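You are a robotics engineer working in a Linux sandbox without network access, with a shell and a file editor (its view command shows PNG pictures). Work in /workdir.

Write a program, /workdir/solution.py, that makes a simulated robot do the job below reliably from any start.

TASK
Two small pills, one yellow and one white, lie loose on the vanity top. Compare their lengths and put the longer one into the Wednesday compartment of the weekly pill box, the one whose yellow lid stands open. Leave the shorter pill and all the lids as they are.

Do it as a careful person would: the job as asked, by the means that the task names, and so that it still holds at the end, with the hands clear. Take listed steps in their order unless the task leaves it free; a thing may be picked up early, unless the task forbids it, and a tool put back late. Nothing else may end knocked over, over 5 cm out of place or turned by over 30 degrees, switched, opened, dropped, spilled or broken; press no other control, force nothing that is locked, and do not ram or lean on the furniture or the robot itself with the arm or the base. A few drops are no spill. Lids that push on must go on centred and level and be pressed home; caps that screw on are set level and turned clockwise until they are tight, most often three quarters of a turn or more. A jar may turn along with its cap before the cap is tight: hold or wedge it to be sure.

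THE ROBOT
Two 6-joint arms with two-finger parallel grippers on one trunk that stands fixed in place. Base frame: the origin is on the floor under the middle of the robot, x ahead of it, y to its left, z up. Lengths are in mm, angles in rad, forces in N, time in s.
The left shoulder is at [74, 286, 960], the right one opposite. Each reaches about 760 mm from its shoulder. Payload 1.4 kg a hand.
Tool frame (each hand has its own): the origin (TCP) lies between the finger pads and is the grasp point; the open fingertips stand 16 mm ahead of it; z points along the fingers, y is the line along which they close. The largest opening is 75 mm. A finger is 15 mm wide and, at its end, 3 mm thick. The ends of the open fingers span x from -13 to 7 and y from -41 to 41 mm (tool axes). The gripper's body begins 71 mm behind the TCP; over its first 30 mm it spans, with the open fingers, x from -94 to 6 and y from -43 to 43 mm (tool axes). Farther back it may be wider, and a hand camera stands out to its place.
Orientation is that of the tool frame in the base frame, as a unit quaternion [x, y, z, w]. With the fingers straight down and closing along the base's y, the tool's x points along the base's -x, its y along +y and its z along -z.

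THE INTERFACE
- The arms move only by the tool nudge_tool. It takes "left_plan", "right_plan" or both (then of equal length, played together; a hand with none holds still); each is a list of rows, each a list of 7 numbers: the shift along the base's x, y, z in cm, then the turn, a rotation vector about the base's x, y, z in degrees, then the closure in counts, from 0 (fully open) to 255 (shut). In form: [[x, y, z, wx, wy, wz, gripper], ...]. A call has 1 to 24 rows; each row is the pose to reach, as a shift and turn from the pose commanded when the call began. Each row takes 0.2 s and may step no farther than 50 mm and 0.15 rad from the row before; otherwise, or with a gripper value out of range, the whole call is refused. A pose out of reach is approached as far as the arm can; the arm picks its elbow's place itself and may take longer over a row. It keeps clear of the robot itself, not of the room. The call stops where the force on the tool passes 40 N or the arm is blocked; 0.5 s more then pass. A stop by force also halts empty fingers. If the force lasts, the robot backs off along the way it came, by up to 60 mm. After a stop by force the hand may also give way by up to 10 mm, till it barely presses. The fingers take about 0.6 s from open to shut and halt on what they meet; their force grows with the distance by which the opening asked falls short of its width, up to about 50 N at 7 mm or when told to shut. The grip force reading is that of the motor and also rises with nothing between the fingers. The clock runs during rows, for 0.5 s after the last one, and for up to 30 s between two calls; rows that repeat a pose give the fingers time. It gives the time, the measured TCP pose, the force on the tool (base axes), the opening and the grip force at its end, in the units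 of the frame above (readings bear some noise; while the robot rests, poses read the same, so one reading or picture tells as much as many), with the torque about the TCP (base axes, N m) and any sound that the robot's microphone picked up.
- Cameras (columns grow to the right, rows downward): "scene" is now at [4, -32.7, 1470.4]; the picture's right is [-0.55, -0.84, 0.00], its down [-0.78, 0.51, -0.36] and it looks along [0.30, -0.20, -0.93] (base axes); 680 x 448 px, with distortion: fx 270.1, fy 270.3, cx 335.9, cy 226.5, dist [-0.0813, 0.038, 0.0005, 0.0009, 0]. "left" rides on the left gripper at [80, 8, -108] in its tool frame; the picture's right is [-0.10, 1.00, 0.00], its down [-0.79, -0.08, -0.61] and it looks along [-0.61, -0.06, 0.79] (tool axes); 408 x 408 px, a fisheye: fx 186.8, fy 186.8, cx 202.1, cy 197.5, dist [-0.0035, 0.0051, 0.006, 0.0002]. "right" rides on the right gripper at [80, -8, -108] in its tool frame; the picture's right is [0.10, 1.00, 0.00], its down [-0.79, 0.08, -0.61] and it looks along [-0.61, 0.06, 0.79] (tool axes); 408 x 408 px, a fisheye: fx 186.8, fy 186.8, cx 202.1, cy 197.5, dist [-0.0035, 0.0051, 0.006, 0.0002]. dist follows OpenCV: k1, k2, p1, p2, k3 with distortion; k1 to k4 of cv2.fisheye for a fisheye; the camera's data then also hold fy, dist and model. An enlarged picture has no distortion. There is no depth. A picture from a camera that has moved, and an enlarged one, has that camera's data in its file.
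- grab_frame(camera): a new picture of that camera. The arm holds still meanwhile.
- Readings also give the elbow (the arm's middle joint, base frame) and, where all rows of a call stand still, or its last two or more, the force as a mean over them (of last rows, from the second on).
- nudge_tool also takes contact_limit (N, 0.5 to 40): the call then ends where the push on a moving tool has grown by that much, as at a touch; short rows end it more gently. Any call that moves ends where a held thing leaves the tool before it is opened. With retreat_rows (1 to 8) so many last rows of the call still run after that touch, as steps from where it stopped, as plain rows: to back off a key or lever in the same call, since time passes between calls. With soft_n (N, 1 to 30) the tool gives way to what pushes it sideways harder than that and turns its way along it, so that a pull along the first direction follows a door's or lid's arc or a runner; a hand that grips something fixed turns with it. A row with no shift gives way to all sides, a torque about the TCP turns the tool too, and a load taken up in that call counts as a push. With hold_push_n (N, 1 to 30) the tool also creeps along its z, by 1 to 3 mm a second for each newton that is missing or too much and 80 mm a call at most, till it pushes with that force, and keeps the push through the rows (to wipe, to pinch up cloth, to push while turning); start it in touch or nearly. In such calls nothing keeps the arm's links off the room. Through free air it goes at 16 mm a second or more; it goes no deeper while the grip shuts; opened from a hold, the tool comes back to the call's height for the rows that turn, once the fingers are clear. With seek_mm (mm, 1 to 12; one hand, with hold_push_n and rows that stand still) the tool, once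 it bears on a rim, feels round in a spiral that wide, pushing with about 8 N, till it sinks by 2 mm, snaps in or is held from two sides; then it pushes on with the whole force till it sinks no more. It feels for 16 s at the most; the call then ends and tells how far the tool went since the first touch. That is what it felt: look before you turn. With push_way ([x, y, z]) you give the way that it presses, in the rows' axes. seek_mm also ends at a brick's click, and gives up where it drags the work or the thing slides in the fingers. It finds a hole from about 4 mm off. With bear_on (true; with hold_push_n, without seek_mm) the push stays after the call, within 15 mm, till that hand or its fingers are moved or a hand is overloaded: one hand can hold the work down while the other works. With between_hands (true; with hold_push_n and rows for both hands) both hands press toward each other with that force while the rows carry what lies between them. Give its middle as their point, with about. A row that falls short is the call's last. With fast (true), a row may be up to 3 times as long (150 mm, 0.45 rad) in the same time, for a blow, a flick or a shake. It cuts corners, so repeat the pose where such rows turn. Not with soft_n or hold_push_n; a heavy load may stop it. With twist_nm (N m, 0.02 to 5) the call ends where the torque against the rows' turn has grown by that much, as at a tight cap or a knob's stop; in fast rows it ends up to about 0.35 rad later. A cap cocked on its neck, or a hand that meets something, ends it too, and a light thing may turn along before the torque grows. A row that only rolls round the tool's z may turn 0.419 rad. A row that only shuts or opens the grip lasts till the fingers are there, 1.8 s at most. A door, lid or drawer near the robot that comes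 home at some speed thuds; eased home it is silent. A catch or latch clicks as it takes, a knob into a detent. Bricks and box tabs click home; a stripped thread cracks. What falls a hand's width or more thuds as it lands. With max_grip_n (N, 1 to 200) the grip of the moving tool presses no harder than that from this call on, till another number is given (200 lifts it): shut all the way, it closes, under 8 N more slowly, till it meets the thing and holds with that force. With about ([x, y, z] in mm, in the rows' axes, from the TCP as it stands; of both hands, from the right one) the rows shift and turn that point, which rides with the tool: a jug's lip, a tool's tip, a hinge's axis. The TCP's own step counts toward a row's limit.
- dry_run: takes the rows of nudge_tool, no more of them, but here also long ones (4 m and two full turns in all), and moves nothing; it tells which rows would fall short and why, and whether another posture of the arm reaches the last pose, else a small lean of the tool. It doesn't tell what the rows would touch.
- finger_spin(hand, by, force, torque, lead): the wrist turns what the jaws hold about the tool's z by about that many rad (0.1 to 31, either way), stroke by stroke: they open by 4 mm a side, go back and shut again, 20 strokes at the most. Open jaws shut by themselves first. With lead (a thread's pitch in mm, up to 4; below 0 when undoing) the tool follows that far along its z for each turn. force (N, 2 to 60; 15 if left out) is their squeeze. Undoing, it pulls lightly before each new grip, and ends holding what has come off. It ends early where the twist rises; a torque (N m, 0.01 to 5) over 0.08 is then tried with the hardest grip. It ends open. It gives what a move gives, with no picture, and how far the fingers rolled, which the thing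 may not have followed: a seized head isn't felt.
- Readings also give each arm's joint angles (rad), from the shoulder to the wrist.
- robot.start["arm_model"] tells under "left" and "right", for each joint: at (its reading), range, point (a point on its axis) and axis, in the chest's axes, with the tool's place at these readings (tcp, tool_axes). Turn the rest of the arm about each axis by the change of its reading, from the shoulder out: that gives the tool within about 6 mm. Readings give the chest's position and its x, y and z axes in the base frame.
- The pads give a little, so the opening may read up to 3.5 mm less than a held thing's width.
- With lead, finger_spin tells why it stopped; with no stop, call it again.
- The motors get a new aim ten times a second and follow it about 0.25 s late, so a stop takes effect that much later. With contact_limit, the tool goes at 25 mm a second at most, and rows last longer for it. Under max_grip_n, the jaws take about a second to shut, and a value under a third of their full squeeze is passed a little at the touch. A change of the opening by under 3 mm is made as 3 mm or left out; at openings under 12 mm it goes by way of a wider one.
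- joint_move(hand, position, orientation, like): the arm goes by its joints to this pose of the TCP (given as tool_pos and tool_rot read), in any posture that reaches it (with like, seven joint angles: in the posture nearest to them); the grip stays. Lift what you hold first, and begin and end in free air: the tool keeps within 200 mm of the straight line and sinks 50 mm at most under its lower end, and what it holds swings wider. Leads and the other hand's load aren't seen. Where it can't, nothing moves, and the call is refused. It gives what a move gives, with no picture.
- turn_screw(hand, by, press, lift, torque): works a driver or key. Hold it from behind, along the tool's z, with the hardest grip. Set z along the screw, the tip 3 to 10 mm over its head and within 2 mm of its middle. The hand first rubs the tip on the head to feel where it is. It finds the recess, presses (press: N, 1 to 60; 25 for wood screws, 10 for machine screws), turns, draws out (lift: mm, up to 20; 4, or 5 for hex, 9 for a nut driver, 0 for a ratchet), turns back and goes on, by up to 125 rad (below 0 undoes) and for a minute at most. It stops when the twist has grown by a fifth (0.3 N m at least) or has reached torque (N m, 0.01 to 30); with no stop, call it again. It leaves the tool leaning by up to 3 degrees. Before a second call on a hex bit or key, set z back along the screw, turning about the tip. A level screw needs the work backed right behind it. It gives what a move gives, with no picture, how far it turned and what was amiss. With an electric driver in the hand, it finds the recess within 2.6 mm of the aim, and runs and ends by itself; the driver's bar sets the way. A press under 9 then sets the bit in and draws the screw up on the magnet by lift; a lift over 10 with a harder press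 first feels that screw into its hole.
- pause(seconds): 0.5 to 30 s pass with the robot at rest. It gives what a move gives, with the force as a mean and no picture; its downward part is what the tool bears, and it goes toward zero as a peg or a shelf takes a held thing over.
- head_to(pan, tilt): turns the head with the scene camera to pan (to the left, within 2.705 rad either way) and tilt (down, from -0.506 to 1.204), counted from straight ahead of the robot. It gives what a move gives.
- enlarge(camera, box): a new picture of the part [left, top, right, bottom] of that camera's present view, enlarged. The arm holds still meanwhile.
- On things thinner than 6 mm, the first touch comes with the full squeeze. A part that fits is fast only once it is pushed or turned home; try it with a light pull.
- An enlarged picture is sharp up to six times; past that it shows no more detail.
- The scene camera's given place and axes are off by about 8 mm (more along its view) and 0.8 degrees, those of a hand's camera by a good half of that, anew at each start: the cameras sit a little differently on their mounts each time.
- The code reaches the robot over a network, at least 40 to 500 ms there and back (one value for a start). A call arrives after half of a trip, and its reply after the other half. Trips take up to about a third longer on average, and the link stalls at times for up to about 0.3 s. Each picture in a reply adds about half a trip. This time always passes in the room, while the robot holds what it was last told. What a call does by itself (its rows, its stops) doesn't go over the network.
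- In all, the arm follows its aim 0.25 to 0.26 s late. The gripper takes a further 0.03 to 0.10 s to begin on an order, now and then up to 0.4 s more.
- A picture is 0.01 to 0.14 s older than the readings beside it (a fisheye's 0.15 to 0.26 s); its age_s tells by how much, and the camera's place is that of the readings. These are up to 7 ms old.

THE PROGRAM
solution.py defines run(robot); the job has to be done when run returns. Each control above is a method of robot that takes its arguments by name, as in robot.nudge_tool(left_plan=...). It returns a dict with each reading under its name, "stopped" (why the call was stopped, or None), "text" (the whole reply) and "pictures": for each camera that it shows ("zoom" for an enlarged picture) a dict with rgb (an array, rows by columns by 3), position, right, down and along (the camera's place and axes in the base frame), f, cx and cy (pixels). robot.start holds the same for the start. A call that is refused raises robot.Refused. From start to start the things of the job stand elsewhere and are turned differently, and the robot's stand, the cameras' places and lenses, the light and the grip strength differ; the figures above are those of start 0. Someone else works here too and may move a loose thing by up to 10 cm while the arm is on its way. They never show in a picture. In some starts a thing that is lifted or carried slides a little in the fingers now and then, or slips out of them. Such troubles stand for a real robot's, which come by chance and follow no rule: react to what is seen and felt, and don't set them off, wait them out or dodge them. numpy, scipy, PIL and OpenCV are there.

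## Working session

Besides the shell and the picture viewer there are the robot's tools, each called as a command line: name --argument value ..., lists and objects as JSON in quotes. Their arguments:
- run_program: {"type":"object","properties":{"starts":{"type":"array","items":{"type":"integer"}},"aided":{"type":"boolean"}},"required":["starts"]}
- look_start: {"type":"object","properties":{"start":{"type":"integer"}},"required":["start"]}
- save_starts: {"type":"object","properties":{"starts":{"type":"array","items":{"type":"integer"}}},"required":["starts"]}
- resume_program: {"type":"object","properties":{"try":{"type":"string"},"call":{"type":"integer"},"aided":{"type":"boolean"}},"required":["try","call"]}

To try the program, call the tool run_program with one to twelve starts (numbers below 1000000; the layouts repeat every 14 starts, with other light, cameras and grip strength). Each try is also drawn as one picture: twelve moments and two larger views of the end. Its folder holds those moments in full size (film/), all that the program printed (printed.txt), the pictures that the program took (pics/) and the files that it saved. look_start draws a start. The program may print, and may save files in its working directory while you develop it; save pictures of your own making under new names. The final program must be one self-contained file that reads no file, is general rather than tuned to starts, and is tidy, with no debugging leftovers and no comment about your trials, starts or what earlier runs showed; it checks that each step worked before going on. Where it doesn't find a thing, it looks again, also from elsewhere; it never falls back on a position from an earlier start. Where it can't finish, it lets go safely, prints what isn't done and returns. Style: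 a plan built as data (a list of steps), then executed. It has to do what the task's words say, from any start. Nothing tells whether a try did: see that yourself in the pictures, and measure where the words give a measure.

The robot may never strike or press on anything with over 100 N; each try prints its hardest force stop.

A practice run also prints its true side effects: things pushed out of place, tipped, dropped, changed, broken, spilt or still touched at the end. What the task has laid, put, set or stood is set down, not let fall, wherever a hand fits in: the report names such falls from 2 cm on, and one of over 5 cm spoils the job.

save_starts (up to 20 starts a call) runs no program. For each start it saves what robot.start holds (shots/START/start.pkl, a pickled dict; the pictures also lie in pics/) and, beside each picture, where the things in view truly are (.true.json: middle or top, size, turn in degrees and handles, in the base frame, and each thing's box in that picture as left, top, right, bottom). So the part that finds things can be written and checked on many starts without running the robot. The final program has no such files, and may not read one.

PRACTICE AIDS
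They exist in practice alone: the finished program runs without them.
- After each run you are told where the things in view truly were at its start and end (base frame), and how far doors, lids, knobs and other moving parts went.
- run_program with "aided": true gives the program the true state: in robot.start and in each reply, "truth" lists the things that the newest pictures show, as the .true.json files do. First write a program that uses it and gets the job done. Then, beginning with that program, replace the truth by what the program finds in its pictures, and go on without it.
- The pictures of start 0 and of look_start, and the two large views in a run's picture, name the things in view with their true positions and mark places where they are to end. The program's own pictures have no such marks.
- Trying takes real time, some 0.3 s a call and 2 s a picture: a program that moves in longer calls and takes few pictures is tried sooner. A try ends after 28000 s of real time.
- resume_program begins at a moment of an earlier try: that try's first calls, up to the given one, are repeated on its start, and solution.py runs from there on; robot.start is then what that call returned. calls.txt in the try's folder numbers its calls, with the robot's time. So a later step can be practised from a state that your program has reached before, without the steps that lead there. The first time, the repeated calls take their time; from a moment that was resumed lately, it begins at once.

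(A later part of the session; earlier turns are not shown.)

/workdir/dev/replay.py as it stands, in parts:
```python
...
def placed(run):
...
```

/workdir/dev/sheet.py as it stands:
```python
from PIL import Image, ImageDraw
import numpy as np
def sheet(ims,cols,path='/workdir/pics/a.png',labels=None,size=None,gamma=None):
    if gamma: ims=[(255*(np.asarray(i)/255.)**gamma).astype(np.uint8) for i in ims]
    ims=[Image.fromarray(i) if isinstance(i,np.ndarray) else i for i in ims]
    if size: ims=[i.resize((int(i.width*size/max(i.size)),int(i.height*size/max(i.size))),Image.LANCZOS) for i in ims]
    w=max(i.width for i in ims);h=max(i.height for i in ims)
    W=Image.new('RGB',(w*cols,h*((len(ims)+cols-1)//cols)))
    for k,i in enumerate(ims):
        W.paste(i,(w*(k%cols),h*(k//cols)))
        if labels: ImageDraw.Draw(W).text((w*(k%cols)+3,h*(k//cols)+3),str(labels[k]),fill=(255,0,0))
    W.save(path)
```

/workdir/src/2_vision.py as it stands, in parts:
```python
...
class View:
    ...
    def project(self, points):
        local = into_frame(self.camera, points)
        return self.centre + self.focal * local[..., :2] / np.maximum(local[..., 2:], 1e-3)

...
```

```bash
cd /workdir && cat src/3_arm.py
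```

```text
# ---------------------------------------------------------------- the arms

TIP = pose([1, 0, 16])  # the middle of the flat fingertips in the tool frame; hand poses are of this point
TIP_CORNER = np.array([5.5, 1.7, -0.3])  # the corner that the hand's camera sees, y counted from the pad
FULL_GAP, GRIP_FORCE = 75.0, 7.0
STICTION = np.array([5, 13, 10, 9, 7, 6]) / 1000  # how far a joint may stick short of its aim, in rad
ELBOW_ROOM = np.array([0.1, 0.1, 0.5, 0.1, 0.15, 0.12])  # kept to the ends of the joints' ranges
RADIUS = 150.0  # weighs a turn against a shift


class Arm:
    """One arm. It keeps the joint angles it was last told, and by how much the hand is truly off them."""

    def __init__(self, robot, name):
        self.robot, self.name, self.reading = robot, name, robot.start
        model, chest = robot.start["arm_model"][name], np.array(robot.start["chest position"])
        self.used = np.ptp(model["range"], axis=1) > 0
        self.home, self.limits, self.pivots, axes = (np.array(model[key])[self.used] for key in ("at", "range", "point", "axis"))
        self.pivots, self.axes = self.pivots + chest, axes / norm(axes)[:, None]
        self.tool = pose(model["tcp"] + chest, Rotation.from_matrix(np.transpose(model["tool_axes"])).as_matrix())
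        self.lens = View.of(robot.start["pictures"][name])
        self.joints, self.opening = self.home.copy(), FULL_GAP
        self.bend, self.shift = np.zeros(6), np.zeros(3)
        self.tip = None

    # -- kinematics

    def chain(self, joints):
        """The tool's pose at these joint angles, and every joint's axis with a point on it."""
        frame, axes, pivots = np.eye(4), [], []
        for turn, axis, pivot in zip(np.moveaxis(joints - self.home, -1, 0), self.axes, self.pivots):
            rotation = Rotation.from_rotvec(turn[..., None] * axis).as_matrix()
            frame = frame @ pose(pivot - rotation @ pivot, rotation)
            axes.append(frame[..., :3, :3] @ axis)
            pivots.append(frame[..., :3, :3] @ pivot + frame[..., :3, 3])
        return frame @ self.tool, np.stack(axes, -2), np.stack(pivots, -2)

    def forward(self, joints):
        """The hand's true pose when the arm is told these angles, and its Jacobian."""
        tool, axes, pivots = self.chain(joints + self.bend)
        hand = tool @ TIP
        jacobian = np.concatenate([np.cross(axes, hand[..., None, :3, 3] - pivots), RADIUS * axes], -1)
        return pose(self.shift) @ hand, jacobian.swapaxes(-1, -2)

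    @property
    def pose(self):
        return self.forward(self.joints)[0]

    @property
    def gap(self):
        return self.reading[self.name + "_finger_gap"]

    def inverse(self, goals, seed=None):
        """Joint angles that come nearest to the goals, and by how much they miss."""
        joints = np.broadcast_to(self.home if seed is None else seed, goals.shape[:-2] + (6,))
        for _ in range(25):
            reached, jacobian = self.forward(joints)
            error = np.concatenate([(goals - reached)[..., :3, 3], RADIUS * turn_between(reached, goals)], -1)
            across = jacobian.swapaxes(-1, -2)
            step = np.linalg.solve(across @ jacobian + 100 * np.eye(6), across @ error[..., None])[..., 0]
            step *= 0.5 / np.maximum(abs(step).max(-1, keepdims=True), 0.5)
            joints = np.clip(joints + step, *(self.limits + np.outer(ELBOW_ROOM / 2, [1, -1])).T)
            if abs(step).max() < 1e-4:
                break
        return joints, norm(error)

    def strain(self, goals):
        """0 where the goals are reached with ease, up to 1 at the ends of the joints' ranges, else infinite."""
        joints, miss = self.inverse(goals)
        room = np.minimum(joints - self.limits[:, 0], self.limits[:, 1] - joints) - ELBOW_ROOM / 2
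        return np.where(miss < 0.5, np.clip(1 - room / 0.35, 0, 1).max(-1) ** 2, np.inf)

    def line(self, start, goal, stride):
        """Joint angles that take the fingertips straight from the start angles to a goal pose."""
        end = self.inverse(goal)[0]
        first, last = self.forward(np.array([start, end]))[0][:, :3, 3]
        count = int(max(norm(last - first) / stride, abs(end - start).sum() / 0.1)) + 1
        share = np.linspace(0, 1, count + 1)[1:, None]
        joints = start + share * (end - start)
        return self.inverse(pose(first + share * (last - first), self.forward(joints)[0][:, :3, :3]), joints)[0]

    # -- moving

    def read_pose(self):
        rotation = Rotation.from_quat(self.reading[self.name + "_tool_rot"]).as_matrix()
        return pose(self.reading[self.name + "_tool_pos"], rotation)

    def play(self, path, **options):
        """Go through these joint angles, one row each."""
        for first in range(0, len(path), 24):
            part = np.asarray(path[first:first + 24])
            start, tools = self.chain(self.joints)[0], self.chain(part)[0]
            closure = np.full(len(part), round(255 * (1 - self.opening / FULL_GAP)))
            rows = np.c_[(tools - start)[:, :3, 3] / 10, np.degrees(turn_between(start, tools)), closure]
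            self.reading = self.robot.nudge_tool(**{self.name + "_plan": rows.tolist()}, **options)
            self.joints = part[-1]
            if self.reading["stopped"] or norm((self.read_pose() - tools[-1])[:3, 3]) > 25:
                self.joints = np.array(self.reading[self.name + "_joint angles"])[self.used]
                raise Setback(f"the {self.name} arm stopped short ({self.reading['stopped'] or 'out of reach'})")

    def move(self, goal, stride=20):
        self.play(self.line(self.joints, goal, stride))

    def ease(self, goal):
        """Go a short way and come to rest exactly: the joints quiver, ever less, so that none sticks."""
        path = self.line(self.joints, goal, 3)
        signs = combinations(*[(1, -1)] * 6)
        quiver = STICTION * signs[norm((signs * STICTION) @ self.forward(path[-1])[1][:3].T).argmin()]
        sizes = np.r_[np.full(len(path), 1.6), np.linspace(1.8, 0.2, max(23 - len(path), 15)), 0]
        path = path[np.minimum(np.arange(len(sizes)), len(path) - 1)]
        self.play(path + np.outer(sizes * (-1) ** np.arange(len(sizes)), quiver))

    def grip(self, opening):
        self.opening = opening
        self.play([self.joints] * 4, max_grip_n=GRIP_FORCE)

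    # -- seeing

    def picture(self, half_angle, upward):
        middle, half = self.lens.centre - [0, upward * self.lens.focal], half_angle * self.lens.focal
        box = np.r_[middle - half, middle + half].round().astype(int).tolist()
        return View.of(self.robot.enlarge(camera=self.name, box=box)["pictures"]["zoom"])

    def find_own_tips(self):
        """Measure where the fingertips are in the hand's camera, which never sits quite as given."""
        sights = []
        for opening in (FULL_GAP, 64, 20):
            self.grip(opening)
            view = self.picture(0.4, 0.08).moved(np.linalg.inv(self.read_pose() @ TIP))
            for side in (-1, 1):
                corner = (TIP_CORNER + [0, self.gap / 2, 0]) * [1, side, 1]
                pixel = find_fingertip(view, view.project(corner[None])[0], side)
                if pixel is not None:
                    sights.append((view, corner, pixel))

        def misfit(offset):
            return np.ravel([view.project(corner[None] + offset) - pixel for view, corner, pixel in sights])

        if len(sights) >= 4:
            fit = least_squares(misfit, np.zeros(3), loss="cauchy")
            sides = [corner[1] for (_, corner, _), miss in zip(sights, norm(fit.fun.reshape(-1, 2))) if miss < 2]
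            if len(sides) >= 4 and np.ptp(sides) > 45 and norm(fit.x) < 15:
                self.tip = TIP @ pose(fit.x)
        return self.tip is not None

    def look(self, chart):
        """A picture of the hand's camera, placed on the chart, and the hand's true pose."""
        for doubt, half_angle, upward in ((20, 0.6, 0.2), (60, 0.75, 0.25)):
            hand = self.read_pose() @ (TIP if self.tip is None else self.tip)
            view = self.picture(half_angle, upward).moved(self.pose @ np.linalg.inv(hand))
            placed = chart.locate(view, doubt)
            if placed is not None:
                true = placed.camera @ np.linalg.inv(view.camera) @ self.pose
                if norm(turn_between(self.pose, true)) < 0.3:
                    return placed, true
        raise Setback(f"the {self.name} hand cannot tell where it is over the counter")

    def learn(self, true):
        """Take the hand's true pose into account from now on: its turn as a bend of the wrist, the rest as a shift."""
        for _ in range(3):
            reached, jacobian = self.forward(self.joints)
            self.bend[3:] += np.linalg.solve(jacobian[3:, 3:], RADIUS * turn_between(reached, true))
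        self.shift += (true - self.pose)[:3, 3]


# ---------------------------------------------------------------- planning

RELEASE_OPENING = 3.5  # how far the fingers part to let go
SKIM, BERTH = COUNTER + 18, 11.0  # a travelling hand's least height, and its distance from things


def hand_rotation(yaw, pitch, roll):
    """Fingers down with the camera toward the yaw, then leant toward the camera and sideways (degrees)."""
    angles = np.stack(np.broadcast_arrays(yaw, pitch, roll), -1)
    return Rotation.from_euler("ZYX", angles, degrees=True).as_matrix() @ np.diag([1.0, -1, -1])


def raised(hands, height):
    """The hands drawn up in the plane of their fingers."""
    across = hands[..., :3, 1]
    up = [0, 0, 1] - across * across[..., 2:]
    return pose(hands[..., :3, 3] + up / up[..., 2:] * np.asarray(height)[..., None], hands[..., :3, :3])


def clearance(hands, gap, points, load=0):
    """How far each hand stays from the points. A held pill stands out to half-length load."""
    gaps = np.broadcast_to(gap, len(hands))[:, None]
    result = []
    for part in np.array_split(np.arange(len(hands)), len(hands) // 200 + 1):
        x, y, z = np.moveaxis(into_frame(hands[part], points).astype(np.float32), -1, 0)
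        y, up = abs(y), -z
        thickness = np.interp(up, [0, 10, 20, 30, 87], [3, 5, 6.5, 8, 31])
        fingers = [z, x - 6, -(x + 6 + 0.93 * up) / 1.37, y - gaps[part] / 2 - thickness, up - 87]
        pill = [z - 1, abs(x) - load, y - gaps[part] / 2, up - 7]
        body = [abs(x + 45) - 50, y - 50, 87 - up]
        camera = [abs(x - 50) - 47, y - 26, 106 - up]
        solids = [np.maximum.reduce(faces) for faces in (fingers, pill, body, camera)]
        result.append(np.minimum.reduce(solids).min(-1, initial=50))
    return np.concatenate(result)


def box_points():
    """Points on the box that a hand from above would meet first, in the box's frame."""
    def outline(low, high, height, step):
        xs, ys = (np.linspace(a, b, int((b - a) / step) + 2) for a, b in zip(low, high))
        return np.r_[combinations(xs, ys[[0, -1]], [height]), combinations(xs[[0, -1]], ys, [height])]

    beside = DAY_PITCH - LID_HALF_WIDTH
    parts = [outline(-WELL_HALF, WELL_HALF, height, 2.5) for height in (RIM, RIM - 7, RIM - 14)]
    for left, right in ((BOX_LOW[0], -beside), (beside, BOX_HIGH[0])):
        parts.append(outline([left, BOX_LOW[1]], [right, BOX_HIGH[1]], LID_TOP, 3.5))
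        parts.append(combinations(np.arange(left + 4, right, 8), [-14, -5, 5, 14], [LID_TOP]))
    parts.append(combinations(np.arange(-12, 13, 3), [LID_FRONT], [RIM]))
    return np.concatenate(parts + [open_lid()])


def pill_points(pill):
    """Points over a pill's outline."""
    angles = np.linspace(0, 2 * np.pi, 20, endpoint=False)
    outline = np.c_[np.cos(angles) * (pill.length + 1) / 2, np.sin(angles) * (pill.width + 1) / 2, np.full(20, PILL_MIDDLE)]
    turn = Rotation.from_euler("z", pill.heading).as_matrix()
    return from_frame(pose(pill.middle, turn), np.r_[outline, [[0, 0, PILL_MIDDLE]]])


@dataclass
class Hold:
    """A pose of the hand at a pill: the fingers' gap on it, the gap to open to, and how good that is."""
    pose: np.ndarray
    gap: float
    opening: float
    score: float


def best_of(arm, hands, scores, height, like):
    """The best of the hands that the arm reaches, also from that height above; None if there is none."""
    if like is not None:
        scores = scores - 2 * norm(turn_between(like, hands))
    order = np.argsort(-scores)[:np.isfinite(scores).sum()]
    best, top = None, -np.inf
    for part in np.array_split(order, len(order) // 300 + 1):
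        if len(part) == 0 or scores[part[0]] <= top:
            break
        total = scores[part] - 4 * np.maximum(arm.strain(hands[part]), arm.strain(raised(hands[part], height)))
        if total.max() > top:
            best, top = part[total.argmax()], total.max()
    return best, top


def plan_pinch(arm, pill, obstacles, like=None):
    """The best way to pinch the pill: across if there is room, else by its ends."""
    flip, skew, pitch, roll, offset, air = combinations(
        (0, 180), (0, -12, 12, -25, 25, 90), (0, 8, 16, 24, 32, 40), (0, -7, 7), (0, -2.5, 2.5), (2.5, 4)).T
    rotation = hand_rotation(np.degrees(pill.heading) + flip + skew, pitch, roll)
    gap = np.where(skew == 90, pill.length, pill.width)
    opening = pill.width + (pill.length - pill.width) * abs(np.sin(np.radians(skew))) + 2 * air
    hands = pose(pill.middle, rotation) @ pose(np.outer(offset + np.minimum(pitch, 30) / 9, [-1, 0, 0]))
    lowest = hands[:, 2, 3] - 6 * abs(hands[:, 2, 0]) - (opening / 2 + 3) * abs(hands[:, 2, 1])
    hands = hands @ pose(np.outer((pill.middle[2] - PILL_MIDDLE - lowest) / hands[:, 2, 2], [0, 0, 1]))
    near = obstacles[norm(obstacles - pill.middle) < 170]
    clear = np.minimum(*(clearance(raised(hands, height), opening, near) for height in (0, 25)))
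    scores = (3 * np.minimum(clear, 2) + 0.4 * np.minimum(clear, 8) + 1.5 * air - (pitch / 20) ** 2 - 0.35 * abs(roll)
              - np.where(skew == 90, 4.5, 0.1 * abs(skew)) - 0.5 * abs(offset) * (1 + pitch / 15))
    best, score = best_of(arm, hands, np.where(clear > 0.8, scores, -np.inf), 40, like)
    return None if best is None else Hold(hands[best], gap[best], opening[best], score)


def plan_release(arm, box, gap, load, like=None):
    """The best way to let go of a pill in the well: as deep as leaves the fingers some air."""
    yaw, pitch, roll, offset, height = combinations(
        np.arange(0, 360, 10), (0, 10, 20, 30, 40), (0, -8, 8, -16, 16), (0, -4, 4), (9, 11.5, 14, 17)).T
    rotation = hand_rotation(yaw, pitch, roll)
    middle = rotation @ [-0.465, 0, -1]
    lean = middle / middle[:, 2:] * 0.7 * (RIM - height)[:, None] * [1, 1, 0]
    hands = pose(np.c_[0 * offset, offset, height] - lean, rotation)
    points = box_points()
    points = points[(abs(points[:, 0]) < 40) | (points[:, 2] > LID_TOP)]
    opening = gap + RELEASE_OPENING
    clear = clearance(hands, opening, points, load)
    scores = 3 * np.minimum(clear, 2) + 0.3 * np.minimum(clear, 4) - 0.4 * height - 0.03 * pitch - 0.08 * abs(roll) - 0.1 * abs(offset)
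    scores[clear < 0.4] = -np.inf
    fair = np.isfinite(scores)
    scores[fair] -= 0.6 * np.maximum(8 - clearance(raised(hands[fair], 28), opening, points, load), 0)
    best, score = best_of(arm, box @ hands, scores, 30, like)
    return None if best is None else Hold(box @ hands[best], gap, opening, score)


def plan_vantage(arm, point):
    """A pose from which the hand's camera looks down on the point as steeply as the arm allows."""
    rotation = hand_rotation(*combinations(np.arange(0, 360, 20), (-15, 0, 15, 30, 45), (-20, 0, 20)).T)
    sight = rotation @ [-0.3, 0, 0.95]
    hands = pose(point - 250 * sight - rotation @ [79, 0, -124], rotation)
    scores = np.where(hands[:, 2, 3] > COUNTER + 90, -30 * sight[:, 2], -np.inf)
    best, score = best_of(arm, hands, scores, 0, arm.pose)
    return None if best is None else Hold(hands[best], 0, 20, score)


def plan_route(arm, goal, gap, obstacles, load=0):
    """Waypoints to the goal: level for as far as that is clear, then over what is in the way."""
    def level(hand, height):
        return raised(hand, height - hand[2, 3])

    def sweep(start, end):
        hands = np.r_[[start], arm.forward(arm.line(arm.inverse(start)[0], end, 6))[0]]
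        return hands, clearance(hands, gap, obstacles, load)

    start = level(arm.pose, np.clip(arm.pose[2, 3], SKIM, COUNTER + 130))
    hands, clear = sweep(start, level(goal, start[2, 3]))
    stop = hands[max(np.argmax(np.r_[clear < BERTH, True]) - 1, 0)]
    for height in max(start[2, 3], goal[2, 3]) + np.arange(0, 120, 6):
        _, clear = sweep(level(stop, height), level(goal, height))
        if clear.min() >= min(BERTH, clear[0] - 0.5, clear[-1] - 0.5):
            return [start, stop, level(stop, height), level(goal, height), goal]
    raise Setback("there is no clear way for the hand")
```

```bash
cd /workdir && cat src/4_job.py dev/shim.py dev/build.sh dev/pics.py dev/replay.py
```

```text
# ---------------------------------------------------------------- the job

PARKING = {"right": [230, -420, 980], "left": [230, 420, 980]}
HEAD_TILT = 0.98
TILES = [(x, y, COUNTER) for x in (365, 600) for y in (-260, 0, 260)]


class Job:
    """What is known of the scene, and the steps of the work. A step that fails raises Setback."""

    def __init__(self, robot):
        self.robot = robot
        self.arms = [Arm(robot, name) for name in PARKING]
        self.arm = self.head = self.chart = self.box = self.clutter = self.hold = self.longer = None
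        self.head_error, self.pills, self.holding = np.eye(4), {}, False

    # -- helpers

    @property
    def pill(self):
        return self.pills[self.longer]

    @property
    def load(self):
        """How far a held pill stands out from the middle of the fingers, with room for it to slide."""
        return (self.pill.length + self.pill.width - self.hold.gap) / 2 + 1.5 if self.holding else 0

    def obstacles(self):
        others = [pill_points(pill) for colour, pill in self.pills.items() if colour != self.longer]
        return np.concatenate([from_frame(self.box, box_points()), self.clutter, *others])

    def head_view(self, point, half_angle):
        """An enlarged picture of the head camera around a point."""
        half = half_angle * self.head.focal * np.array([1, 0.66])
        middle = np.clip(self.head.project(np.array([point]))[0], half, self.head.rgb.shape[1::-1] - half)
        box = np.r_[middle - half, middle + half].astype(int).tolist()
        return View.of(self.robot.enlarge(camera="scene", box=box)["pictures"]["zoom"]).moved(self.head_error)

    def check_hold(self):
        if self.holding and not self.hold.gap - 3.5 < self.arm.gap < self.pill.length + 1.5:
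            self.holding = False
            raise Setback(f"the pill is not between the fingers (gap {self.arm.gap:.1f} mm)")

    def travel(self, goal):
        """Take the hand to the goal, around whatever is in the way, and let it settle there."""
        arm = self.arm
        if norm((goal - arm.pose)[:2, 3]) > 8 or norm(turn_between(arm.pose, goal)) > 0.2:
            gap = arm.gap + 2
            for waypoint in plan_route(arm, goal, gap, self.obstacles(), self.load)[:-1]:
                if abs(waypoint - arm.pose)[:3] @ [50, 50, 50, 1] @ np.ones(3) > 2:
                    arm.move(waypoint, 12 if self.holding else 20)
                    self.check_hold()
        if goal[2, 3] < arm.pose[2, 3] - 30:
            arm.move(raised(goal, 20))
        arm.ease(goal)
        self.check_hold()

    def look(self):
        """Learn from the hand's camera where the hand, the box and the pills are. Returns the pills in view."""
        view, true = self.arm.look(self.chart)
        self.arm.learn(true)
        found = find_box(TopView.below(view, COUNTER + LID_MIDDLE), self.box)
        if found:
            self.box = found[0]
        seen = {}
        for pill in find_pills(TopView.below(view, COUNTER + PILL_MIDDLE), view, self.box):
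            known = self.pills.get(pill.colour, pill)
            if abs(pill.length - known.length) < 2.5:
                seen.setdefault(pill.colour, replace(pill, length=known.length, width=known.width))
        return view, bool(found), seen

    def off_by(self, goal):
        """The hand's distance from the goal, with a turn counted at the fingers' edge."""
        return norm((goal - self.arm.pose)[:3, 3] * [1, 1, 0.5]) + 10 * norm(turn_between(self.arm.pose, goal))

    # -- steps

    def park(self):
        """Take the hands up and out to the sides."""
        for arm in self.arms:
            if arm.pose[2, 3] < COUNTER + 90:
                arm.move(raised(arm.pose, COUNTER + 90 - arm.pose[2, 3]), 10)
            arm.move(pose(PARKING[arm.name], hand_rotation(180, 0, 0)), 25)

    def survey(self):
        """Chart the counter with the head camera; the known pitch of the lids sets the scale."""
        self.robot.head_to(pan=0, tilt=HEAD_TILT)
        self.head = View.of(self.robot.grab_frame(camera="scene")["pictures"]["scene"])
        views = [self.head_view(tile, 0.24) for tile in TILES]
        found = find_box(TopView(views, CHART_LOW, CHART_HIGH, COUNTER + LID_MIDDLE))
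        if not found:
            raise Setback("the pill box is not in sight")
        self.box, scale = found
        nearer = pose((views[0].eye - self.box[:3, 3] - [0, 0, LID_MIDDLE]) * (1 / scale - 1))
        self.head_error, views = nearer @ self.head_error, [view.moved(nearer) for view in views]
        self.chart = Chart(views)
        self.clutter = find_clutter(self.chart.top, views[0], self.box)
        pills = find_pills(TopView(views, CHART_LOW, CHART_HIGH, COUNTER + PILL_MIDDLE), views[0], self.box)
        self.pills = {pill.colour: pill for pill in reversed(pills)}

    def compare(self):
        if self.longer is None:
            if len(self.pills) < 2:
                raise Setback("not both pills are in sight")
            self.longer = max(self.pills.values(), key=lambda pill: pill.length).colour
            print(", ".join(f"the {pill.colour} pill is {pill.length:.0f} mm long" for pill in self.pills.values()))
        if self.longer not in self.pills:
            raise Setback("the pill is not in sight")

    def choose_hand(self):
        options = []
        for arm in self.arms:
            pinch = plan_pinch(arm, self.pill, self.obstacles())
            release = pinch and plan_release(arm, self.box, pinch.gap, 8)
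            if release:
                options.append((pinch.score + release.score, arm, pinch))
        if not options:
            raise Setback("neither hand can take the pill to the well")
        _, self.arm, self.hold = max(options, key=lambda option: option[0])

    def close_in(self):
        """Bring the open fingers down over the pill, looking at every stage."""
        arm = self.arm
        for height, tolerance in ((85, 15), (32, 4), (12, 1)):
            for _ in range(6):
                self.travel(raised(self.hold.pose, height))
                if arm.tip is None and not arm.find_own_tips():
                    raise Setback("the hand's camera does not make out the fingertips")
                if abs(arm.opening - self.hold.opening) > 1.5:
                    arm.grip(self.hold.opening)
                _, _, seen = self.look()
                if self.longer not in seen:
                    raise Setback("the pill is no longer where it was")
                self.pills.update(seen)
                self.hold = plan_pinch(arm, self.pill, self.obstacles(), self.hold.pose)
                if self.hold is None:
                    raise Setback("the fingers have no room at the pill")
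                if self.off_by(raised(self.hold.pose, height)) < tolerance:
                    break
            else:
                raise Setback("the hand does not settle over the pill")

    def pinch(self):
        """Rest the fingertips on the counter on either side of the pill, close them gently and lift."""
        arm = self.arm
        arm.ease(raised(self.hold.pose, -1))
        _, true = arm.look(self.chart)
        arm.grip(0)
        self.holding = True
        self.check_hold()
        arm.ease(raised(self.hold.pose, 15))
        self.check_hold()

    def carry(self):
        """Bring the pill to rest just over the well."""
        arm = self.arm
        view = self.head_view(self.box[:3, 3], 0.35)
        found = find_box(TopView([view], self.box[:2, 3] - 230, self.box[:2, 3] + 230, COUNTER + LID_MIDDLE), self.box)
        if found:
            self.box = found[0]
        like = None
        for height, tolerance in ((LID_TOP + 15, 4), (LID_TOP + 6, 0.9)):
            for _ in range(6):
                release = plan_release(arm, self.box, self.hold.gap, self.load, like)
                if release is None:
                    raise Setback("the hand does not fit into the well")
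                over = raised(release.pose, COUNTER + height - release.pose[2, 3])
                if like is not None and self.off_by(over) < tolerance:
                    break
                self.travel(over)
                if not self.look()[1]:
                    raise Setback("the pill box is no longer where it was")
                like = release.pose
            else:
                raise Setback("the hand does not settle over the well")
        self.hold = release

    def put_in(self):
        """Lower the pill into the well, part the fingers a little and draw them out."""
        arm = self.arm
        arm.ease(self.hold.pose)
        self.check_hold()
        _, true = arm.look(self.chart)
        arm.grip(self.hold.opening)
        self.holding = False
        arm.ease(raised(self.hold.pose, 22))
        arm.move(raised(self.hold.pose, 75), 10)

    def inspect(self):
        """Look into the well from above."""
        vantage = plan_vantage(self.arm, self.box[:3, 3])
        self.travel(vantage.pose)
        view, _, seen = self.look()
        if not shows_in_well(view, self.box, self.longer):
            raise Setback("the pill is not to be seen in the well")


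PLAN = [
    ("clear the view", Job.park),
    ("look over the counter", Job.survey),
    ("compare the pills", Job.compare),
    ("choose a hand", Job.choose_hand),
    ("reach for the longer pill", Job.close_in),
    ("pick it up", Job.pinch),
    ("carry it to the Wednesday well", Job.carry),
    ("put it in", Job.put_in),
    ("see that it is there", Job.inspect),
    ("take the hands away", Job.park),
]


def run(robot):
    job = Job(robot)
    for _ in range(2):
        try:
            for name, step in PLAN:
                step(job)
        except Setback as trouble:
            print(f"could not {name}: {trouble}")
        else:
            print(f"done: the {job.longer} pill is in the Wednesday well")
            return


# ======== DEV SHIM (not part of the solution) ========
import pickle as _pk, traceback as _tb, time as _tm
np.set_printoptions(linewidth=200,suppress=True,precision=1)
_LOG=[]; _TXT=[]; _J={}
def _say(*a): _TXT.append(' '.join(str(x) for x in a))
def _ypr(T): return Rotation.from_matrix(T[:3,:3]@np.diag([1,-1,-1])).as_euler('ZYX',degrees=True)
class _Rb:
    def __init__(s,r): s.r=r; s.start=r.start; s.Refused=r.Refused; s.n=0; _LOG.append(('start',{},r.start))
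    def __getattr__(s,k):
        f=getattr(s.r,k)
        def g(**kw):
            r=f(**kw); s.n+=1; _LOG.append((k,kw,r))
            if k=='nudge_tool':
                h='left' if 'left_plan' in kw else 'right'
                ex=[l for l in r['text'].split('\n') if not l.startswith(('time_s','left_','right_','chest','head ','left joints','right joints','truth'))]
                if ex or r['stopped']: _say(f'  !#{s.n}',h,r['stopped'],str(ex)[:300],r[h+'_tool_pos'],r[h+'_finger_gap'])
            return r
        return g
def _wrap(cls,name,post):
    f=getattr(cls,name)
    def g(s,*a,**k):
        r=f(s,*a,**k); post(s,r,*a); return r
    setattr(cls,name,g)
def _look(s,r,*a):
    j=_J['j']; _LOG.append(('placed',{},dict(camera=r[0].camera,true=r[1],box=j.box,hold=j.hold and j.hold.pose)))
    rel=np.linalg.inv(j.hold.pose)@r[1] if j.hold else np.eye(4)
    _say(f'  #{s.robot.n} look true',r[1][:3,3],'miss',(r[1]-s.pose)[:3,3],np.degrees(turn_between(s.pose,r[1])),'vs hold',(r[1]-j.hold.pose)[:3,3] if j.hold else '','gap',s.gap)
_wrap(Arm,'look',_look)
_wrap(Arm,'find_own_tips',lambda s,r:_say('  tips',None if s.tip is None else (s.tip-TIP)[:3,3]))
_wrap(Arm,'grip',lambda s,r,o:_say(f'  #{s.robot.n} grip %.1f ->'%o,s.gap,s.reading[s.name+'_grip_force']) if o<19 or s.tip is not None else None)
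def _bx(b): return f'{b[:2,3]} %.1f'%np.degrees(np.arctan2(b[1,0],b[0,0]))
def _pl(ps): return [f'{p.colour[0]} {p.middle} h{np.degrees(p.heading)%180:.0f} {p.length:.1f}x{p.width:.1f}' for p in ps.values()]
_wrap(Job,'look',lambda s,r:_say('      box',_bx(s.box) if r[1] else '-',_pl(r[2])))
_run=run
_init=Job.__init__
def _i(s,r): _init(s,r); _J['j']=s
Job.__init__=_i
def _step(name,f):
    def g(job,*a):
        _say(f'== {name} (#{job.robot.n})')
        try: r=f(job,*a)
        except Setback as e: _say('  SETBACK',e); raise
        if f.__name__=='survey': _say('  box',_bx(job.box),_pl(job.pills),'head',job.head_error[:3,3]); _LOG.append(('survey',{},dict(box=job.box,head=job.head_error)))
        if f.__name__ in('choose_hand','close_in','carry') and job.hold: _say('  ',job.arm.name,'hold',job.hold.pose[:3,3],_ypr(job.hold.pose),'in box',_ypr(np.linalg.inv(job.box)@job.hold.pose),'gap %.1f open %.1f score %.1f'%(job.hold.gap,job.hold.opening,job.hold.score))
        return r
    return g
for _k,_v in list(globals().items()):
    if isinstance(_v,list) and _v and isinstance(_v[0],tuple) and len(_v[0])==2 and callable(_v[0][1]) and not _k.startswith('_'):
        _v[:]=[(n,_step(n,f) if f.__name__!='g' else f) for n,f in _v]
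def run(robot):
    try: _run(_Rb(robot))
    except Exception: _say(_tb.format_exc()); print('CRASH',_tb.format_exc()[-600:])
    finally:
        open('dev.txt','w').write('\n'.join(_TXT)+'\n'); _pk.dump(_LOG,open('log.pkl','wb'))
#!/bin/bash
cd /workdir; cat src/1_head.py src/2_vision.py src/3_arm.py src/4_job.py > solution.py
[ "$1" = final ] || cat dev/shim.py >> solution.py
python -m py_compile solution.py && wc -l solution.py
import sys,pickle,glob; sys.path.insert(0,'dev')
from sheet import *
run=sorted(glob.glob(f'runs/*_start{sys.argv[1]}'))[-1] if sys.argv[1].isdigit() else sys.argv[1]
log=[e for e in pickle.load(open(run+'/log.pkl','rb')) if e[0] not in('placed','survey')]
want=[int(a) for a in sys.argv[2:]] or [i for i,e in enumerate(log) if e[0]=='enlarge' and e[1]['camera']!='scene']
ims=[list(log[i][2]['pictures'].values())[0]['rgb'] for i in want]
sheet(ims,min(len(ims),4 if len(ims)<=8 else 5),labels=want,size=408 if len(ims)<=8 else 320)
import sys,pickle,time,glob; sys.path.insert(0,'dev')
exec(''.join(open(f'src/{f}.py').read() for f in ('1_head','2_vision','3_arm')))
from sheet import sheet
np.set_printoptions(linewidth=200,suppress=True,precision=2)
def show(p): return f"{p.colour} {p.middle[:2]} h{np.degrees(p.heading)%180:.0f} {p.length:.1f}x{p.width:.1f}"
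def placed(run):
    "call number -> (view on chart, info)"
    if str(run).isdigit(): run=sorted(glob.glob(f'runs/*_start{run}'))[-1]
    out={}; n=-1
    for k,kw,r in pickle.load(open(run+'/log.pkl','rb')):
        if k=='placed': out[n]=(replace(View.of(last['pictures']['zoom']),camera=r['camera']),r)
        elif k!='survey': n+=1; last=r
    return out
```

```bash
cd /workdir && cat runs/016_start30/printed.txt; cat runs/016_start30/calls.txt | tail -30; cat dev/sheet.py; python dev/pics.py 30 57 64
```

```text
the yellow pill is 15 mm long, the white pill is 9 mm long
done: the yellow pill is in the Wednesday well
38 92.8 s enlarge
39 95.2 s nudge_tool
40 100.6 s nudge_tool
41 100.7 s enlarge
42 102.0 s nudge_tool
43 107.5 s nudge_tool
44 108.5 s nudge_tool
45 110.7 s nudge_tool
46 116.1 s nudge_tool
47 116.1 s enlarge
48 122.8 s nudge_tool
49 122.9 s enlarge
50 129.2 s nudge_tool
51 129.3 s enlarge
52 135.8 s nudge_tool
53 135.8 s enlarge
54 142.2 s nudge_tool
55 142.3 s enlarge
56 148.7 s nudge_tool
57 148.9 s enlarge
58 150.9 s nudge_tool
59 156.3 s nudge_tool
60 158.2 s nudge_tool
61 162.0 s nudge_tool
62 163.0 s nudge_tool
63 168.4 s nudge_tool
64 168.5 s enlarge
65 175.4 s nudge_tool
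66 179.8 s nudge_tool
67 180.7 s nudge_tool
from PIL import Image, ImageDraw
import numpy as np
def sheet(ims,cols,path='/workdir/pics/a.png',labels=None,size=None,gamma=None):
    if gamma: ims=[(255*(np.asarray(i)/255.)**gamma).astype(np.uint8) for i in ims]
    ims=[Image.fromarray(i) if isinstance(i,np.ndarray) else i for i in ims]
    if size: ims=[i.resize((int(i.width*size/max(i.size)),int(i.height*size/max(i.size))),Image.LANCZOS) for i in ims]
    w=max(i.width for i in ims);h=max(i.height for i in ims)
    W=Image.new('RGB',(w*cols,h*((len(ims)+cols-1)//cols)))
    for k,i in enumerate(ims):
        W.paste(i,(w*(k%cols),h*(k//cols)))
        if labels: ImageDraw.Draw(W).text((w*(k%cols)+3,h*(k//cols)+3),str(labels[k]),fill=(255,0,0))
    W.save(path)
```

View /workdir/runs/016_start30/film.png

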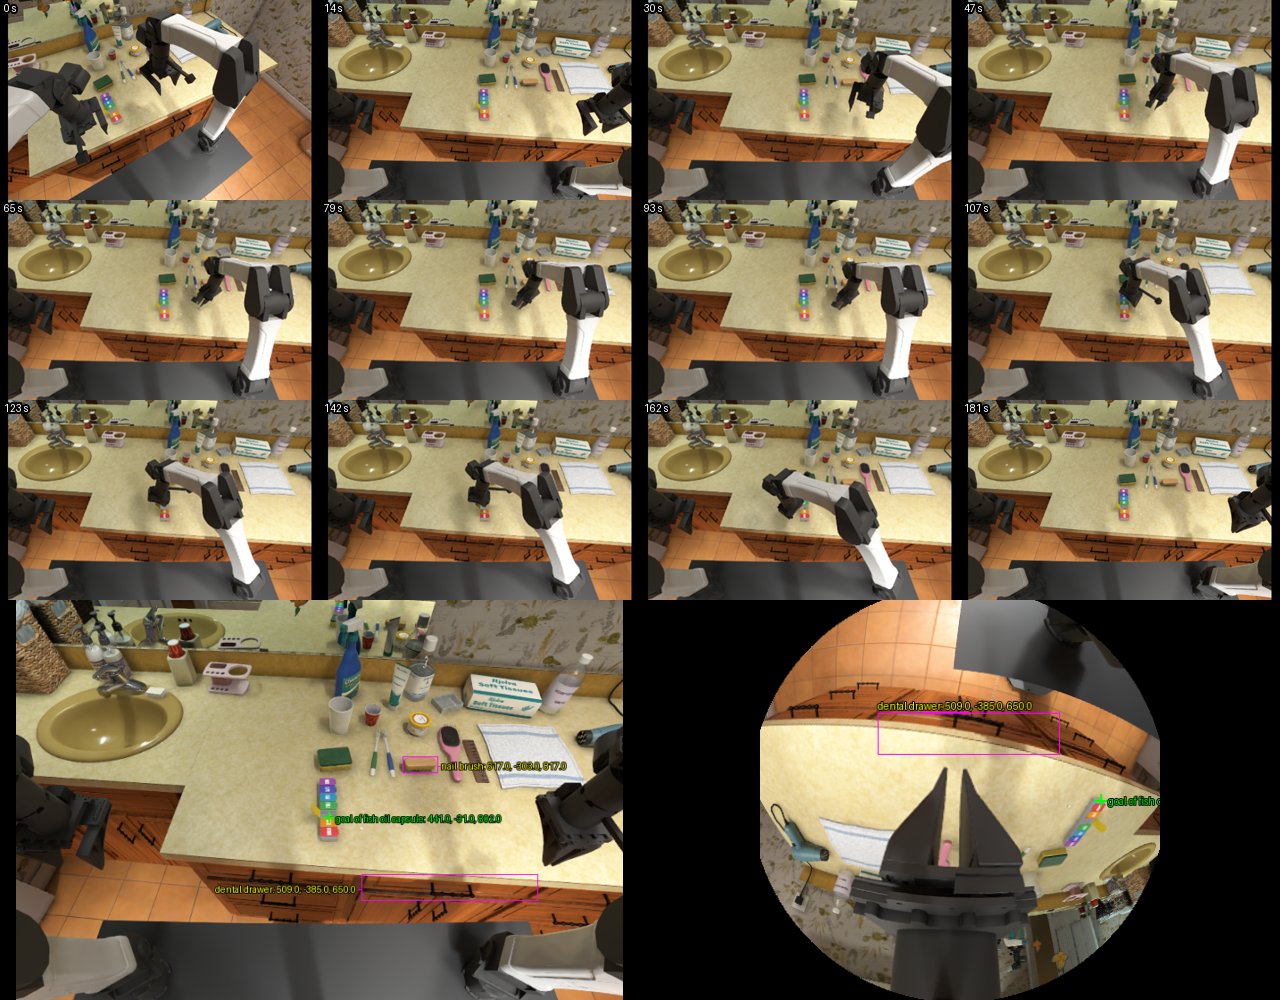

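```bash
cd /workdir && cat > /tmp/z.py <<'E'
import sys; sys.path.insert(0,'dev')
from replay import *
P=placed(30)
ims=[]
for n in (38,55,57,64):
    v,info=P[n]
    c=v.project(np.array([info['box'][:3,3]+[0,0,12] if n>40 else info['true'][:3,3]]))[0].astype(int)
    h=60 if n>40 else 60
    ims.append(cv2.resize(v.rgb[max(c[1]-h,0):c[1]+h,max(c[0]-h,0):c[0]+h],(480,480),interpolation=cv2.INTER_CUBIC))
    print(v.rgb.shape,v.focal)
sheet(ims,2,labels=[38,55,57,64])
E
python /tmp/z.py
```

```text
(408, 408, 3) 222.0
(408, 408, 3) 222.0
(408, 408, 3) 222.0
(408, 408, 3) 222.0
```

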